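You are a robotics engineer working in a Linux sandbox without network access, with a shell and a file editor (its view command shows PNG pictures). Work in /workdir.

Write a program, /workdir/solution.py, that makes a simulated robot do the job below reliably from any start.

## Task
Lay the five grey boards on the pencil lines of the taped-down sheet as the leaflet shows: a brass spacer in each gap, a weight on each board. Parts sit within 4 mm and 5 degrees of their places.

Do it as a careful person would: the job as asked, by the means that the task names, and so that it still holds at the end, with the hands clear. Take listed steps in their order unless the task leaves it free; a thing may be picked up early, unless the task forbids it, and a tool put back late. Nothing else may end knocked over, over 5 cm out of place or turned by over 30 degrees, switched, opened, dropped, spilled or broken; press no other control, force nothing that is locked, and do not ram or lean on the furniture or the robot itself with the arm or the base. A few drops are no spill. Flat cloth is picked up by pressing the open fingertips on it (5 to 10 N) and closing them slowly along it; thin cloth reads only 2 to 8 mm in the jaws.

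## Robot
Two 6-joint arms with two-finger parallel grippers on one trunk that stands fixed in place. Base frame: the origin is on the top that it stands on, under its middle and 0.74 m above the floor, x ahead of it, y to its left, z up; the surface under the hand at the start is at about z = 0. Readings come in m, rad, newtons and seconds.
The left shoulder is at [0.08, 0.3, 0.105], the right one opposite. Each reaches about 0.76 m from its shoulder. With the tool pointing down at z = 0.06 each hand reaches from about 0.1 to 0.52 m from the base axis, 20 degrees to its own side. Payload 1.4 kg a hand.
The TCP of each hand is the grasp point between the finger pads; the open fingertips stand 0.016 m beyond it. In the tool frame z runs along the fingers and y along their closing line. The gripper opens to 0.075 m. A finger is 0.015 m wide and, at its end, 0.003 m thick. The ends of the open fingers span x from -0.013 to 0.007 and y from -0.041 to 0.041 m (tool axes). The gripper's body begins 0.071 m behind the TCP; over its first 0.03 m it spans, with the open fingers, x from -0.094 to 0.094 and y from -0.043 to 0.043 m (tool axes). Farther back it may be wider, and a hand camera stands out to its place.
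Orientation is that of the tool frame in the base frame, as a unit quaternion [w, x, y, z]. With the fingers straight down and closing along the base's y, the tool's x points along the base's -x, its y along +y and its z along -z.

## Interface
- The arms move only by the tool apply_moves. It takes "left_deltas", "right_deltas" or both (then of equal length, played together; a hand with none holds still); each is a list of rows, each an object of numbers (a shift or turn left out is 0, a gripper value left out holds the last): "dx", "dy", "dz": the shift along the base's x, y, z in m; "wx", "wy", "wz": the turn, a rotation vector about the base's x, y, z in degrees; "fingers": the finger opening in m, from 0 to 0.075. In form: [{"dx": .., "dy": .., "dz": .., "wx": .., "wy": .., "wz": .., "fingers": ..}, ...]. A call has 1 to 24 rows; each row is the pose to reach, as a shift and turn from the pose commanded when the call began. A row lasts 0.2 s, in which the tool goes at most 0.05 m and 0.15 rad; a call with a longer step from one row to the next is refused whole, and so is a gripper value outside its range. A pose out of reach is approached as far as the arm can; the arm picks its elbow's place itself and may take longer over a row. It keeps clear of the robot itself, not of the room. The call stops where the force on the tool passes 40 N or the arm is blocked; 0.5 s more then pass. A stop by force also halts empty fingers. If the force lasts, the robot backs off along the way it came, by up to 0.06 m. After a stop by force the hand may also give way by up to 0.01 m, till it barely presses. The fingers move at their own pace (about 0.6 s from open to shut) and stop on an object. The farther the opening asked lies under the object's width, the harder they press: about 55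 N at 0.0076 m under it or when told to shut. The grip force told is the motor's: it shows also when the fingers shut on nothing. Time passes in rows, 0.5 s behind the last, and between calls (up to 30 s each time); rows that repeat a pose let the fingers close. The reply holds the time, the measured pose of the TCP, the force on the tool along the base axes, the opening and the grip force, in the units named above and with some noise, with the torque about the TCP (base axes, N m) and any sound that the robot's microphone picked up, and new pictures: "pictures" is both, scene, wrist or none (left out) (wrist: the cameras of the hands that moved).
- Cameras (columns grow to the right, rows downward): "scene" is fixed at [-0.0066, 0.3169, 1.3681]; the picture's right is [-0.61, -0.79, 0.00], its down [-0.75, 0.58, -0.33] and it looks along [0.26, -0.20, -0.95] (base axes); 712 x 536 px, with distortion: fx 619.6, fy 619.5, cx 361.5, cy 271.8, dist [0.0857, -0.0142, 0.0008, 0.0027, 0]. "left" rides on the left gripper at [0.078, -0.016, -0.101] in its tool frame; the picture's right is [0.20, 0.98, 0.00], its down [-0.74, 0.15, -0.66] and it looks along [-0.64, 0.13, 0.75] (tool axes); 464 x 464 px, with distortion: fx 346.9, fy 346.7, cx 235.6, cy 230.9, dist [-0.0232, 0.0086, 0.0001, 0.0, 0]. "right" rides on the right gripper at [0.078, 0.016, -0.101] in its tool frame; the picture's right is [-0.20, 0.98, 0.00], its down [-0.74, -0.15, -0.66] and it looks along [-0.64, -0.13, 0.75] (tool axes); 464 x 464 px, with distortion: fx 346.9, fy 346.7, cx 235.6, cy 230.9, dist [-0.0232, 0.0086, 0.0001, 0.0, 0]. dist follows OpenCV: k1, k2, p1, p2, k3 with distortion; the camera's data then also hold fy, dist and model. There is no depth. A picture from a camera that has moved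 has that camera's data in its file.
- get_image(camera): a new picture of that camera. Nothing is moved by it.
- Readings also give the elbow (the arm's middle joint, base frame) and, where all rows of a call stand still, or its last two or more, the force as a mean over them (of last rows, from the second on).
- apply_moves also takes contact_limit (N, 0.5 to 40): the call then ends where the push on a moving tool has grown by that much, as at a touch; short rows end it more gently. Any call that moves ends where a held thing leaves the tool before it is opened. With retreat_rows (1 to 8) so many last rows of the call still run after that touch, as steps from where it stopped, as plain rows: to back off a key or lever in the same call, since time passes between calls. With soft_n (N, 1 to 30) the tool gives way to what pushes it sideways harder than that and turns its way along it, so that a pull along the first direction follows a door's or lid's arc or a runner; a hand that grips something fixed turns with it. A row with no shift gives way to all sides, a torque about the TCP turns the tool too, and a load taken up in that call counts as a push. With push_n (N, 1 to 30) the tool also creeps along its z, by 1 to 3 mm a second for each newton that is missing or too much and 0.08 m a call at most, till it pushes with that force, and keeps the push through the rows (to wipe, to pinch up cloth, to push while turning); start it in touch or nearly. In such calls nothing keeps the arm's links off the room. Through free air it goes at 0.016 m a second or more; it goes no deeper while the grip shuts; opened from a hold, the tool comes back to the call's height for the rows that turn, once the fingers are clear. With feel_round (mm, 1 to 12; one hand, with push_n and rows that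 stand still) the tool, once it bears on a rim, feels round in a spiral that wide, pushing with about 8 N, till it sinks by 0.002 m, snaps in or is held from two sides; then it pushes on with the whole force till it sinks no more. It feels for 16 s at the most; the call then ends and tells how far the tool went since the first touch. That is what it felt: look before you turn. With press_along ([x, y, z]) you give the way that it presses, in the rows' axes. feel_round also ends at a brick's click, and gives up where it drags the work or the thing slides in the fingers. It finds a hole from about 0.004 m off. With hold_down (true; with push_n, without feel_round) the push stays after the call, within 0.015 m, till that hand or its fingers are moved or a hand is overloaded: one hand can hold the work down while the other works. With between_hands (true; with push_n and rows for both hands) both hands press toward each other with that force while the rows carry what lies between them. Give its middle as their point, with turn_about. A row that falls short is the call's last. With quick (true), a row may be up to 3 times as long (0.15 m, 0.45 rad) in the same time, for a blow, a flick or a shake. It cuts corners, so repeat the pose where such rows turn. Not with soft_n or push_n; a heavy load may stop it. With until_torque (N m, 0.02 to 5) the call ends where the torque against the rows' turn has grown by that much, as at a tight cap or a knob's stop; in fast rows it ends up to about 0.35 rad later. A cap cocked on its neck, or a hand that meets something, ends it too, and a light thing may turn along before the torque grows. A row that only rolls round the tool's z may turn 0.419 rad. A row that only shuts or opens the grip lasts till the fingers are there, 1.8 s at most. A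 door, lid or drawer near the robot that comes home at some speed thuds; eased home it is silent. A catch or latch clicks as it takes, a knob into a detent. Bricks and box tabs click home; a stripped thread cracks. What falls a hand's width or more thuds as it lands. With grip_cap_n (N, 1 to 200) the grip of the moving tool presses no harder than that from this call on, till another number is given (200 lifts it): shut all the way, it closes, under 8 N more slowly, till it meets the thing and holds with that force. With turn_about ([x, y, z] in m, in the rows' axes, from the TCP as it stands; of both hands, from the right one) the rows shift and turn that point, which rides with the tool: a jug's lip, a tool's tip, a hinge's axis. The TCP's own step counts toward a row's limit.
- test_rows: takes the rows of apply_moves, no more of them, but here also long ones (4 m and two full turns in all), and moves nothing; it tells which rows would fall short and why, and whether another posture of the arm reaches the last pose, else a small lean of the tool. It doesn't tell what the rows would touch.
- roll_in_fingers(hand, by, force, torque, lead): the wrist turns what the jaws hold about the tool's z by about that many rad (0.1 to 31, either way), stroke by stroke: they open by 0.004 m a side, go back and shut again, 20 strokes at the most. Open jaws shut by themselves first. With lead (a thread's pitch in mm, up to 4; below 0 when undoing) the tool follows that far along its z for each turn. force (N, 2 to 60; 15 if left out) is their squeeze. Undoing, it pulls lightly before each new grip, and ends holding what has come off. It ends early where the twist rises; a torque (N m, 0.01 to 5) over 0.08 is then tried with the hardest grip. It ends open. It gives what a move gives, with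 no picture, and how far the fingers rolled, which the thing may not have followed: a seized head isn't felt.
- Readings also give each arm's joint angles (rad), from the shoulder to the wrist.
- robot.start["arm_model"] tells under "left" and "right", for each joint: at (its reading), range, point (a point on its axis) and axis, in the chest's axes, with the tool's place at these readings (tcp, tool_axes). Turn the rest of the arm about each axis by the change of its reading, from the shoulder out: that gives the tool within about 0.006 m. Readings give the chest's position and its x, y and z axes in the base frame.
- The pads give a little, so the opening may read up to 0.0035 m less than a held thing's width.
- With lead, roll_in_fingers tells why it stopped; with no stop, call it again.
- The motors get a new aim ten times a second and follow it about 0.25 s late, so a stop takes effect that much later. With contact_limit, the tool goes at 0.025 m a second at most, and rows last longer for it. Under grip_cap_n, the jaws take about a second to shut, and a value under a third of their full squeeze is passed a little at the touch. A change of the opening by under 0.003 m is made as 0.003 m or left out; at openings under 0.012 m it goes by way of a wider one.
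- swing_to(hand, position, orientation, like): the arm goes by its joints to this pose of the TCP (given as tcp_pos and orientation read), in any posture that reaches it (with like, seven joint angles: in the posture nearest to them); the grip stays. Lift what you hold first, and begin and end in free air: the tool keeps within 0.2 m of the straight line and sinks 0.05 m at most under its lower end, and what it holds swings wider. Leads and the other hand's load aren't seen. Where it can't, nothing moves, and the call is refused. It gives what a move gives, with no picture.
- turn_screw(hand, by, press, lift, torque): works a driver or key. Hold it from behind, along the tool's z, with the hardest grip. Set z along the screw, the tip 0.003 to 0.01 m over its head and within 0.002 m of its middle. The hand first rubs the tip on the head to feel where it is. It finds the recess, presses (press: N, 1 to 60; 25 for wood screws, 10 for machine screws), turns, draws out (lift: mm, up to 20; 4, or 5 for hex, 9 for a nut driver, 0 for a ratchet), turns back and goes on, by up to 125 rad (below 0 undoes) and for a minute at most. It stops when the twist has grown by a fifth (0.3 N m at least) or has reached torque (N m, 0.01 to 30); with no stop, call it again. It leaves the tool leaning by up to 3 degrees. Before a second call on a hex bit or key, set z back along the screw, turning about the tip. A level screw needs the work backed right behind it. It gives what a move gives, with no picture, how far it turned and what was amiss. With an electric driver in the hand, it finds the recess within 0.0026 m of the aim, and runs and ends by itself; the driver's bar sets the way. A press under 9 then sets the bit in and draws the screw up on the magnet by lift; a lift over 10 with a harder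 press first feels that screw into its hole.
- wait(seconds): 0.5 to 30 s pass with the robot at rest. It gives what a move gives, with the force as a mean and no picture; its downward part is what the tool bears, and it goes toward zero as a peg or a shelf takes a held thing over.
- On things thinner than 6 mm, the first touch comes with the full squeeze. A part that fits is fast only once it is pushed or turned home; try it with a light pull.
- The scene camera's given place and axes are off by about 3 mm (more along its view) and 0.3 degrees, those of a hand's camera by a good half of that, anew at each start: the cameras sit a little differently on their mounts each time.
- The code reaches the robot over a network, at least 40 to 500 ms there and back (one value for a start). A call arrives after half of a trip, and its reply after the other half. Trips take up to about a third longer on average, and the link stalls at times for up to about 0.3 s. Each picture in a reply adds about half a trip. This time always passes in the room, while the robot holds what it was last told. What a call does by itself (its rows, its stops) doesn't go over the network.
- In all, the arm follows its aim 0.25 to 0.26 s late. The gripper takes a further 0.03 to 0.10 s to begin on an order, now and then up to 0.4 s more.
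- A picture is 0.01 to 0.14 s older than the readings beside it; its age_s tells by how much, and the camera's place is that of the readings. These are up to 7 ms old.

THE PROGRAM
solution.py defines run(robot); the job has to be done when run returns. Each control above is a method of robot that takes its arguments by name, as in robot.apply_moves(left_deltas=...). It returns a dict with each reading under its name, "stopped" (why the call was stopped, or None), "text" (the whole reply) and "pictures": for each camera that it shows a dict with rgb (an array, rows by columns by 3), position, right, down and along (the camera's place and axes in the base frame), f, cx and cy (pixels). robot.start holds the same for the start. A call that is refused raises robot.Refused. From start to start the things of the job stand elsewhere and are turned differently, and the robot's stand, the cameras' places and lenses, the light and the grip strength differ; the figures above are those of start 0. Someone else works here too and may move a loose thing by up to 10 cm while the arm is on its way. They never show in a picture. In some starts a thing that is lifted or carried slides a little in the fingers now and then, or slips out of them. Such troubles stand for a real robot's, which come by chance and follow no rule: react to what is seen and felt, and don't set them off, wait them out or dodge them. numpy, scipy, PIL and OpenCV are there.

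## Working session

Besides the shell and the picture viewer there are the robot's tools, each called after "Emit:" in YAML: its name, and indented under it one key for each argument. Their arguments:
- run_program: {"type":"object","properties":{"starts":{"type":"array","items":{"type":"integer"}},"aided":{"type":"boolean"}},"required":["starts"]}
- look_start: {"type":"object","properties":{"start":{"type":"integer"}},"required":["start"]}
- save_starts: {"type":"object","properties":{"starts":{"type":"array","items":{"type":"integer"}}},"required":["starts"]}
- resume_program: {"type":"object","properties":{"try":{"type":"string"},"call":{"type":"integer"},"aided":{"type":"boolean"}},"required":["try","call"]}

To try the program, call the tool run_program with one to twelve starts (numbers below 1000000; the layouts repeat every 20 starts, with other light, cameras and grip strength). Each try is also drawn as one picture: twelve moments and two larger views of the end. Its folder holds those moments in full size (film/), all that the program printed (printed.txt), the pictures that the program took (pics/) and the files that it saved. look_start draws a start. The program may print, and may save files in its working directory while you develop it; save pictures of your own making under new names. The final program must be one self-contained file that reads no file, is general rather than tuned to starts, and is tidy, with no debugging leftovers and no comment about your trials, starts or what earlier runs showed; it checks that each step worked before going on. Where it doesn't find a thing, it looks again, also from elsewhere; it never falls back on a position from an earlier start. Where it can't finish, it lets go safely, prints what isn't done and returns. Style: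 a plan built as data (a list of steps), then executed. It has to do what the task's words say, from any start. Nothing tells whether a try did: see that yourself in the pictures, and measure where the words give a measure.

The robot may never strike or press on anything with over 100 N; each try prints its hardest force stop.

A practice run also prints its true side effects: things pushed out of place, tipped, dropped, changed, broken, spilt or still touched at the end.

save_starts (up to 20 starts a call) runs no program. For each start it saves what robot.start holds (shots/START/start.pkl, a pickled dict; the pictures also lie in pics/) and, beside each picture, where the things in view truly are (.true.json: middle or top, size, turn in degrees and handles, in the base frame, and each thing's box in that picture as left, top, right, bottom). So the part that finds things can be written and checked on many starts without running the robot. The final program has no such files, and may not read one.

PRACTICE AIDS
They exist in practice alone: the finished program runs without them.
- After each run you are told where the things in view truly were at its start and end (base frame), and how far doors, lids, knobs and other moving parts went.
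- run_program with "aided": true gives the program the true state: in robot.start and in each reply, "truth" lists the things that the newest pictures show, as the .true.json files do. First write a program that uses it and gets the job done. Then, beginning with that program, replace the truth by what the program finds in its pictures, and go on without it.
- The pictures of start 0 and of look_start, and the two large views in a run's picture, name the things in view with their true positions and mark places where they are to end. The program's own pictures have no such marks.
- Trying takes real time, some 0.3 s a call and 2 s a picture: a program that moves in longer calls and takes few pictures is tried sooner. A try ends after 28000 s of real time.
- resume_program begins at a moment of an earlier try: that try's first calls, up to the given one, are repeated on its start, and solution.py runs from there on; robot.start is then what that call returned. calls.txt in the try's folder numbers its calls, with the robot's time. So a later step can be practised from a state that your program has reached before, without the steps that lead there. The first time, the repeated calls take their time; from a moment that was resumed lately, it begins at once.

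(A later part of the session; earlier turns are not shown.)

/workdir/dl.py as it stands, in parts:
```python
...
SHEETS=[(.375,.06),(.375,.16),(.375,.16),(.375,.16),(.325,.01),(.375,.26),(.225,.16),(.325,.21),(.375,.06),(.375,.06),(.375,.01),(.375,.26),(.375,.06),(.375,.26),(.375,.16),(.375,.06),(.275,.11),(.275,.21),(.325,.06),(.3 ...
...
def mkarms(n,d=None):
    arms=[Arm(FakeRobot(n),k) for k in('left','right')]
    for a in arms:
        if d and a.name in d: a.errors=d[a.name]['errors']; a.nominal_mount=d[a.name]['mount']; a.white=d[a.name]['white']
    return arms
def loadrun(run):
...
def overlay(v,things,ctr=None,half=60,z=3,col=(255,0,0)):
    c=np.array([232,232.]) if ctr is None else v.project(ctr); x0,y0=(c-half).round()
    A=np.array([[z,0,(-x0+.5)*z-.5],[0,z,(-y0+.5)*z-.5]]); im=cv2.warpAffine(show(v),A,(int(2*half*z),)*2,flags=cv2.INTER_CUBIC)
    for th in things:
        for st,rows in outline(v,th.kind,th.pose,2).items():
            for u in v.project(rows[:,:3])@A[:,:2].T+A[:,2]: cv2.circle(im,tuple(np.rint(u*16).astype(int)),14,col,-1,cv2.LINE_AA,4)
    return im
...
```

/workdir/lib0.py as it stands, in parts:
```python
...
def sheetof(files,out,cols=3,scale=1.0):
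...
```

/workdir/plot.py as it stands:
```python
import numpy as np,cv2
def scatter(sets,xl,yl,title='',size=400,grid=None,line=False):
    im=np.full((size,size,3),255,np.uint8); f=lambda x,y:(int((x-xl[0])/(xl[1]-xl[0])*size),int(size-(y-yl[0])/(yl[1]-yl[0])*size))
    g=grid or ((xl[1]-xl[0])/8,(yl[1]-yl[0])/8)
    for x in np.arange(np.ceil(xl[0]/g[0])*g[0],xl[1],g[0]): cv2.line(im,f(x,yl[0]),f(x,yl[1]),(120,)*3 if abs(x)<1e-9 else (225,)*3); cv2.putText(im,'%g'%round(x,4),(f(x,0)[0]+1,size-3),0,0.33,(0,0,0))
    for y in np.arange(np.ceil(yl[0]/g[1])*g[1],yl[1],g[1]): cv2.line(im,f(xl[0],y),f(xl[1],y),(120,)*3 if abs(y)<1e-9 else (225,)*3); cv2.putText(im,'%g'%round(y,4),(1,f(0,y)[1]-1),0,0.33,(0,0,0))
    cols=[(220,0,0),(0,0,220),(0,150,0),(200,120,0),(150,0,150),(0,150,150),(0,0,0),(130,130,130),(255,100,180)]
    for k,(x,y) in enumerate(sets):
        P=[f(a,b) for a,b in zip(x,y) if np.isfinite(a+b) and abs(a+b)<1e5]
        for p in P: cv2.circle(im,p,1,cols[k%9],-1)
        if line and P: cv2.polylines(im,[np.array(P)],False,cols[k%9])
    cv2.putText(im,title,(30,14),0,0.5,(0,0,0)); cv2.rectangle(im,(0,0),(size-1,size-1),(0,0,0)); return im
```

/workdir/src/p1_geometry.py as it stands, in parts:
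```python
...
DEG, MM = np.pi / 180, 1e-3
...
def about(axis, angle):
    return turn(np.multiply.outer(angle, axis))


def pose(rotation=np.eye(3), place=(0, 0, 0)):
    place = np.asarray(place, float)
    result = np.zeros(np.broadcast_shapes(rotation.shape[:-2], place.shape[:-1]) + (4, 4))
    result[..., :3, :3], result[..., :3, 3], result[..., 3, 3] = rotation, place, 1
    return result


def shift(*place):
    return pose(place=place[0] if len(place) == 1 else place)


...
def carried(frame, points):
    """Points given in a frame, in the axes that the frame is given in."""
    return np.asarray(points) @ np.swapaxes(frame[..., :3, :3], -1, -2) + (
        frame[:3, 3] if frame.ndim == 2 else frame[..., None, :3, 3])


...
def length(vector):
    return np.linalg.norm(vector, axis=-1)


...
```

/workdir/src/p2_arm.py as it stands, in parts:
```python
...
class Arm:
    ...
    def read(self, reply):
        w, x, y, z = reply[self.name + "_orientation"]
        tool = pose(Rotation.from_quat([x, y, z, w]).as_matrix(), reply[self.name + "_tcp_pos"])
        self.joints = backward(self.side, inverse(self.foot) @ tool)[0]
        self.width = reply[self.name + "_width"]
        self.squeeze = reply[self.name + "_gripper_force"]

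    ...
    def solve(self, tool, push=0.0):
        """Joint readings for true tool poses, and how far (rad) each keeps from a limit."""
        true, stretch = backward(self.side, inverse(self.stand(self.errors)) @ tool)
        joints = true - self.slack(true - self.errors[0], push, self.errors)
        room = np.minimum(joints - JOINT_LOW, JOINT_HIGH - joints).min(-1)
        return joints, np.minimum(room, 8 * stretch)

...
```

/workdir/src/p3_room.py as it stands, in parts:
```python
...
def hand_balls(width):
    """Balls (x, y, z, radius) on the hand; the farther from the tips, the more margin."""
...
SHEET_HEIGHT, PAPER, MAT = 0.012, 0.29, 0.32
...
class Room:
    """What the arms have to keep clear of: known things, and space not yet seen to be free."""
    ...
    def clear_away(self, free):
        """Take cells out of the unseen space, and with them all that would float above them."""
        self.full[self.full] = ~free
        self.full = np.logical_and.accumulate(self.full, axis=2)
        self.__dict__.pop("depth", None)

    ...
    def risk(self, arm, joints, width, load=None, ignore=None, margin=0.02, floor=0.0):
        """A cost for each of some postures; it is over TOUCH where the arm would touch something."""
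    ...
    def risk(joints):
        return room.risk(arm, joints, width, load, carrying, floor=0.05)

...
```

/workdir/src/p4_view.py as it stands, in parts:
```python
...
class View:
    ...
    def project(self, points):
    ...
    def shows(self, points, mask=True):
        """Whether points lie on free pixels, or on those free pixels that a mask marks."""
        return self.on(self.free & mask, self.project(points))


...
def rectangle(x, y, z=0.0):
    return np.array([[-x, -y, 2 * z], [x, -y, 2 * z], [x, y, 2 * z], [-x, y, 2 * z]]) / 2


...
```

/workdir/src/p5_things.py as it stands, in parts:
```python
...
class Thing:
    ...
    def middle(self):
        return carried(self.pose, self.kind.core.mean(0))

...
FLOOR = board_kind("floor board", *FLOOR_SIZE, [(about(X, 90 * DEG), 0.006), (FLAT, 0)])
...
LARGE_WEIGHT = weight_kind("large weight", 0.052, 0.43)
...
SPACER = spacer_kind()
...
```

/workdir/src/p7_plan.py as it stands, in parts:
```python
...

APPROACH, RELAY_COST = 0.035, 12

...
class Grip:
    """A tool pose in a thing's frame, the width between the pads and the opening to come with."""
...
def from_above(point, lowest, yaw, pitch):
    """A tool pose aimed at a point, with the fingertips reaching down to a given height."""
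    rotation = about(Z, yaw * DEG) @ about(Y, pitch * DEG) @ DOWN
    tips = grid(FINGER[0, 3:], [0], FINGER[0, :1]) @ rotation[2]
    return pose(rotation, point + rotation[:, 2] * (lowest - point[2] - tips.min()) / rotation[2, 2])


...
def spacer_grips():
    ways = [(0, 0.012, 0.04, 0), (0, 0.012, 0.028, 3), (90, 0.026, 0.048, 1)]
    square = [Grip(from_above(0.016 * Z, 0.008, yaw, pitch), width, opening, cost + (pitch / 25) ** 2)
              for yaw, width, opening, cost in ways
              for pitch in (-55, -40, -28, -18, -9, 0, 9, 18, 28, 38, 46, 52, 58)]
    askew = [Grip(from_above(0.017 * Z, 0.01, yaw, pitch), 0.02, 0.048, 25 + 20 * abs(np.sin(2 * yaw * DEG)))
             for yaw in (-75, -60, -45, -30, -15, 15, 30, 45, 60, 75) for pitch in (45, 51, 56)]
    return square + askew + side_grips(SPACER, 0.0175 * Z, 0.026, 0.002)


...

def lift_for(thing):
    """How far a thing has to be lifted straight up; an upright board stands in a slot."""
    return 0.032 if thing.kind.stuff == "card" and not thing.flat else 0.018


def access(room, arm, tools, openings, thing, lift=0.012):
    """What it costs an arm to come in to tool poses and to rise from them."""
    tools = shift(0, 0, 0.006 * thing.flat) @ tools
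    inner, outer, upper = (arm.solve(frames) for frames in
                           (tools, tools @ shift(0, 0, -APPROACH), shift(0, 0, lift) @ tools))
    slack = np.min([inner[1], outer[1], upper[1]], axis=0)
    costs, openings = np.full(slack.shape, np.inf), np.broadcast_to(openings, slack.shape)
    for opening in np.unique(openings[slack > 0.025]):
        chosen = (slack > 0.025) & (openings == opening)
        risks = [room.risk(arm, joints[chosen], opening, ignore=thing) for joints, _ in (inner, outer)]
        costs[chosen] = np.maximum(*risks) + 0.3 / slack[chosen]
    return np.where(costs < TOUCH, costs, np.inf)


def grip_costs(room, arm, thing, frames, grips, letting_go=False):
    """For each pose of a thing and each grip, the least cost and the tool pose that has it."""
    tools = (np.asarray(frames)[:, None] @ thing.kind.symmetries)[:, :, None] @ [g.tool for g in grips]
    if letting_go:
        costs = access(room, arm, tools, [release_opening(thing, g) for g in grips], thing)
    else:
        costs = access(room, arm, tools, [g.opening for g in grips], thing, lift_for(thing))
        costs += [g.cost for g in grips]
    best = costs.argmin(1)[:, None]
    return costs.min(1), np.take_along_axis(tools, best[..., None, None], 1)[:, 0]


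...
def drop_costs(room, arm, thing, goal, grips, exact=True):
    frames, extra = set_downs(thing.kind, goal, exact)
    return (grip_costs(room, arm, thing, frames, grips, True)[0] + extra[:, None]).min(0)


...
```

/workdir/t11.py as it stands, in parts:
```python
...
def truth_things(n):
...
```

```bash
cd /workdir && cat > t12.py <<'EOF'
from t11 import *
def setup(n):
    arms=mkarms(n); room=Room(shift(*SHEETS[n],SHEET_HEIGHT),arms); room.things=truth_things(n)
    c=room.unseen; l=c-room.sheet[:3,3]
    keep=((abs(l[:,1])<0.165)&(l[:,0]>0.175+0.2*c[:,2]))|(c[:,0]>0.75)
    room.clear_away(~keep); return room,arms
if __name__=='__main__':
  room,arms=setup(0); th=[t for t in room.things if t.kind is FLOOR][0]; a=arms[1]; G=GRIPS[FLOOR]
  tools=(th.pose@FLOOR.symmetries)[:,None]@[g.tool for g in G]
  S=np.array([a.solve(f)[1] for f in(tools,tools@shift(0,0,-.035),shift(0,0,.032)@tools)]); m=S.min(0)
  goal=room.sheet@shift(0,0,H/2); dc=drop_costs(room,a,th,goal,G); pc=grip_costs(room,a,th,[th.pose],G)[0][0]
  for k in np.argsort(-m.ravel())[:10]:
    s,g=np.unravel_index(k,m.shape); print(S[:,s,g],tools[s,g][:3,3],tools[s,g][:3,2],tools[s,g][:3,0],pc[g],dc[g])
  print(np.isfinite(dc).sum(),len(G))
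  for n in(5,13):
    room,arms=setup(n); th=max([t for t in room.things if t.kind is SPACER],key=lambda t:t.middle[0]); room.things=[t for t in room.things if t.kind is not FLOOR and t.kind is not LARGE_WEIGHT]; a=arms[1]; G=GRIPS[SPACER]
    tools=(th.pose@SPACER.symmetries)[:,None]@[g.tool for g in G]
    S=np.array([a.solve(f)[1] for f in(tools,tools@shift(0,0,-.035),shift(0,0,.018)@tools)]); m=S.min(0)
    for k in np.argsort(-m.ravel())[:5]:
        s,g=np.unravel_index(k,m.shape); B=hand_balls(.04); P=carried(tools[s,g],B[:,:3]); print(S[:,s,g],tools[s,g][:3,3],tools[s,g][:3,2],room.risk(a,a.solve(tools[s,g][None])[0],.04,ignore=th),(P[:,2]-B[:,3]).min())
EOF
python3 t12.py
```

```text
[ 0.15 -0.02  0.01] [ 0.52 -0.35  0.11] [ 0.07 -0.5  -0.86] [-0.   -0.87  0.5 ] inf 8.936817753383117
[ 0.15 -0.02  0.01] [ 0.52 -0.25  0.11] [ 0.07  0.5  -0.86] [0.   0.87 0.5 ] inf 8.960408647262707
[ 0.14 -0.02 -0.01] [ 0.52 -0.35  0.11] [ 0.07 -0.34 -0.94] [-0.   -0.94  0.34] inf 6.718897147505435
[ 0.14 -0.02 -0.01] [ 0.52 -0.25  0.11] [ 0.07  0.34 -0.94] [0.   0.94 0.34] inf 8.295379072263668
[ 0.15 -0.03  0.01] [ 0.52 -0.35  0.11] [ 0.07 -0.64 -0.76] [-0.   -0.77  0.64] inf 15.967558989316785
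[ 0.14 -0.03  0.01] [ 0.52 -0.25  0.11] [ 0.07  0.64 -0.76] [0.   0.77 0.64] inf 9.471056270052365
[ 0.12 -0.05 -0.04] [ 0.52 -0.35  0.11] [ 0.07 -0.17 -0.98] [-0.   -0.98  0.17] inf 6.627418423172661
[ 0.12 -0.05 -0.04] [ 0.52 -0.25  0.11] [ 0.07  0.17 -0.98] [0.   0.98 0.17] inf 7.05333805568021
[ 0.11 -0.07 -0.05] [ 0.52 -0.32  0.11] [ 0.07 -0.34 -0.94] [-0.   -0.94  0.34] inf 6.719028250098784
[ 0.1  -0.07 -0.06] [ 0.52 -0.28  0.11] [ 0.07  0.34 -0.94] [0.   0.94 0.34] inf 8.296575798550599
162 165
[0.05 0.14 0.06] [0.66 0.01 0.02] [ 0.1   0.99 -0.  ] [1170.04] -0.08999999999999997
[-0.06  0.06 -0.09] [0.65 0.02 0.02] [ 0.81 -0.09 -0.57] [1046.68] -0.006351956540743036
[-0.06  0.06 -0.09] [0.65 0.02 0.02] [ 0.81 -0.09 -0.57] [1046.68] -0.006351956540743036
[-0.1  -0.05 -0.12] [0.66 0.01 0.02] [ 0.1   0.96 -0.26] [1136.01] -0.054897462344398636
[-0.19 -0.17 -0.16] [0.66 0.01 0.02] [0.1  0.96 0.26] [1192.24] -0.11833002869438972
[0.34 0.53 0.31] [ 0.68 -0.11  0.02] [ 0.75  0.33 -0.57] [1041.18] -0.0063519565407430395
[0.34 0.53 0.31] [ 0.68 -0.11  0.02] [ 0.75  0.33 -0.57] [1041.18] -0.0063519565407430395
[-0.12 -0.08 -0.14] [ 0.68 -0.1   0.03] [ 0.63 -0.46 -0.63] [1058.38] -0.003735977831199481
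[-0.15 -0.08 -0.15] [ 0.68 -0.09  0.03] [ 0.67 -0.49 -0.56] [1072.67] -0.013663706506079608
[-0.15 -0.1  -0.15] [ 0.69 -0.11  0.03] [ 0.28  0.73 -0.63] [1034.98] -0.003735977831199481
```

```bash
cd /workdir && sed -i 's/rotation = about(Z, yaw \* DEG) @ about(Y, pitch \* DEG) @ DOWN/rotation = about(Z, yaw * DEG) @ about(Y, -pitch * DEG) @ DOWN/' src/p7_plan.py && python3 t12.py | tail -10; cat > t13.py <<'EOF'
from dl import *
ims=[]
for run in ('007_start0','007_start5','007_start13'):
    d,V,T=loadrun(run); t=[t for t in T if t['name']=='grey floor board'][0]; c=t['at']*[1,1,0]
    vs=sorted([v for v in V if v.name=='right' and v.shows(c)],key=lambda v:length(v.place-c))[:2]
    for v in vs:
        half=0.085*347/length(v.place-c); z=230/half; ctr=c+0.02*Z
        im=overlay(v,[Thing(FLOOR,shift(t['at'])@pose(about(Z,90*DEG)@about(X,90*DEG)))],ctr,half,z)
        x0,y0=(v.project(ctr)-half).round()
        for h,col in((0,(0,255,0)),(0.02,(0,255,255))):
            P=(v.project(carried(shift(c),rectangle(0.024,0.07,h)))-[x0,y0]+.5)*z-.5
            cv2.polylines(im,[np.rint(P*16).astype(np.int32)],True,col,1,cv2.LINE_AA,4)
        ims.append(im[:458,:458])
sheetof(ims,'v/s.png',3)
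EOF
python3 t13.py
```

```text
[0.23 0.42 0.2 ] [0.65 0.02 0.02] [ 0.76  0.34 -0.56] [1043.36] -0.006950181180811697
[0.21 0.4  0.18] [0.65 0.02 0.02] [ 0.64  0.52 -0.56] [1043.35] -0.006950181180811697
[0.15 0.32 0.12] [0.65 0.02 0.02] [ 0.82  0.13 -0.56] [1043.34] -0.006950181180811697
[0.09 0.24 0.06] [0.65 0.02 0.02] [ 0.49  0.67 -0.56] [1043.32] -0.006950181180811697
[0.05 0.14 0.06] [0.66 0.01 0.02] [ 0.1   0.99 -0.  ] [1170.04] -0.08999999999999997
[0.43 0.63 0.4 ] [ 0.68 -0.11  0.02] [ 0.77  0.34 -0.53] [1072.62] -0.014149996351052062
[0.43 0.63 0.4 ] [ 0.68 -0.11  0.02] [ 0.77  0.34 -0.53] [1072.62] -0.014149996351052062
[0.37 0.56 0.34] [ 0.68 -0.1   0.02] [ 0.82  0.13 -0.56] [1043.38] -0.0069501811808116935
[0.28 0.45 0.25] [ 0.68 -0.11  0.02] [ 0.64  0.52 -0.56] [1043.37] -0.0069501811808116935
[0.26 0.42 0.23] [ 0.68 -0.1   0.02] [ 0.82 -0.09 -0.56] [1043.37] -0.0069501811808116935
```

View /workdir/v/s.png

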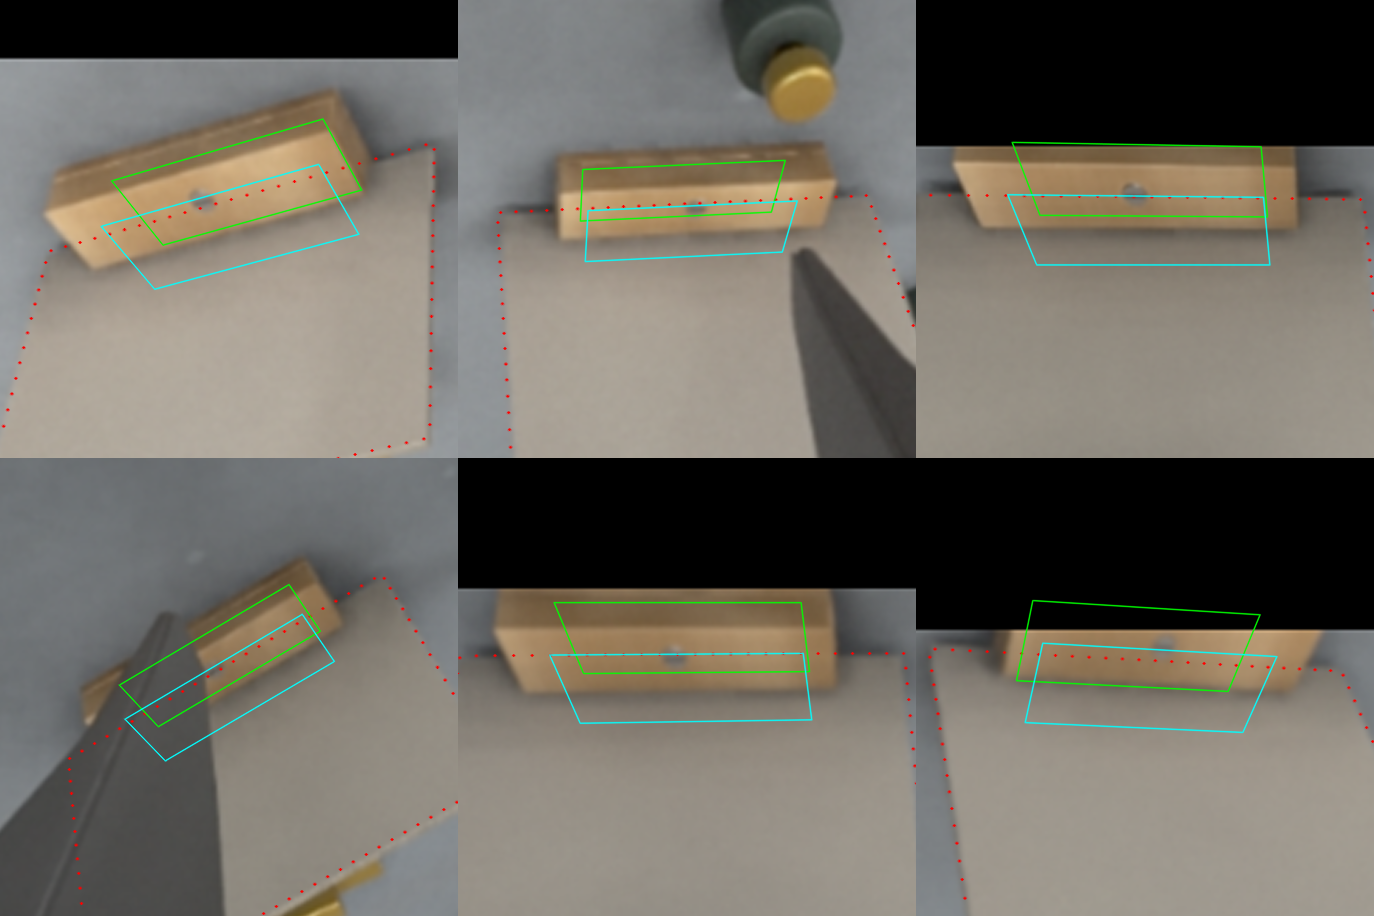

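```bash
cd /workdir && python3 - <<'EOF'
s=open('src/p7_plan.py').read()
s=s.replace("APPROACH, RELAY_COST = 0.035, 12","APPROACH, LIFT, RELAY_COST = 0.028, 0.022, 12")
i=s.index("def lift_for"); j=s.index("def access")
s=s[:i]+s[j:]
s=s.replace("def access(room, arm, tools, openings, thing, lift=0.012):","def access(room, arm, tools, openings, thing):").replace("shift(0, 0, lift) @ tools","shift(0, 0, LIFT) @ tools").replace(", thing, lift_for(thing))",", thing)")
s=s.replace("slack > 0.025","slack > 0.015")
s=s.replace('''    square = [Grip(from_above(0.016 * Z, 0.008, yaw, pitch), width, opening, cost + (pitch / 25) ** 2)
              for yaw, width, opening, cost in ways
              for pitch in (-55, -40, -28, -18, -9, 0, 9, 18, 28, 38, 46, 52, 58)]
    askew = [Grip(from_above(0.017 * Z, 0.01, yaw, pitch), 0.02, 0.048, 25 + 20 * abs(np.sin(2 * yaw * DEG)))
             for yaw in (-75, -60, -45, -30, -15, 15, 30, 45, 60, 75) for pitch in (45, 51, 56)]
''','''    lowest = {pitch: np.interp(pitch, [35, 52], [0.008, 0.013])
              for pitch in (-40, -28, -18, -9, 0, 9, 18, 28, 36, 43, 48, 52)}
    square = [Grip(from_above(0.018 * Z, low, yaw, pitch), width, opening, cost + (pitch / 25) ** 2)
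              for yaw, width, opening, cost in ways for pitch, low in lowest.items()]
    askew = [Grip(from_above(0.018 * Z, lowest[pitch], yaw, pitch), 0.02, 0.048,
                  20 + 20 * abs(np.sin(2 * yaw * DEG)))
             for yaw in (-75, -60, -45, -30, -15, 15, 30, 45, 60, 75) for pitch in (43, 48, 52)]
''')
open('src/p7_plan.py','w').write(s)
EOF
(python3 t11.py 0 1 5 14 19 6 > v/o1.txt 2>&1 & python3 t11.py 10 13 18 16 > v/o2.txt 2>&1; wait); cat v/o1.txt v/o2.txt
```

```text
0 10s fboR34/30 lweR2/20 lwaL14/10 lwaL14/10 swaL15/10 swaL13/0 spR4/27 spL4/28 spR3/22 spL10/48 sweR3/30 sweR3/30 sweR3/30 sweR3/30
1 12s fboR15/20 lweL1/10 lwaL14/10 lwaL14/10 swaL14/10 swaL13/0 spL3/18 spL4/28 spL4/36 spR5/43 sweL2/20 sweL5/50 sweR3/30 sweR3/30
5 21s fboR12/30 lweL2/30 lwaL14/10 lwaL15/20 swaL14/0 swaL13/0 spL3/9 spL3/18 spR6/43 spL27/48> spL3/0 sweL2/20 sweL2/0 sweL3/30 sweR4/45
14 12s fboR15/20 lweL2/20 lwaL14/10 lwaL14/10 swaL14/10 swaL13/0 spL4/28 spL4/41 spR4/43 spR13/43 sweL2/30 sweL3/38 sweR2/20 sweR3/30
19 11s fboR12/30 lweL2/20 lwaL14/10 lwaL16/20 swaL14/0 swaL13/0 spL3/9 spL3/18 spL4/28 spL5/36 sweL2/20 sweL3/30 sweR3/38 sweR4/45
6 13s fboR8/10 lweR2/30 lwaL14/0 lwaL16/10 swaL14/0 swaL17/20 spL3/18 spR5/36 spR3/9 spR7/0 sweL1/10 sweL3/30 sweR1/10 sweR2/20
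10 39s fboR18/20 lweR3/30 lwaL15/20 lwaL14/10 swaL16/20 swaL13/10 spR4/28 spR5/18 spR5/43 spR97/45> spL41/30> spR3/9 sweR2/30 sweR2/30 sweR2/30 sweR5/45
13 11s fboR12/30 lweL2/30 lwaL14/10 lwaL16/20 swaL14/0 swaL13/0 spL4/28 spL4/28 spL5/28 spR10/48 sweL2/20 sweL1/10 sweR3/38 sweR6/50
18 24s fboR13/4 lweR2/20 lwaL14/10 lwaL13/10 swaL14/10 swaL13/0 spR4/18 spR5/23 spL9/36 spR41/30> spR3/9 sweR2/30 sweR3/30 sweR3/38 sweR3/38
16 12s fboR9/10 lweR2/20 lwaL14/10 lwaL13/0 swaL14/0 swaL16/10 spL3/9 spR4/18 spR5/28 spR6/18 sweR2/30 sweR3/30 sweR1/10 sweR2/20
```

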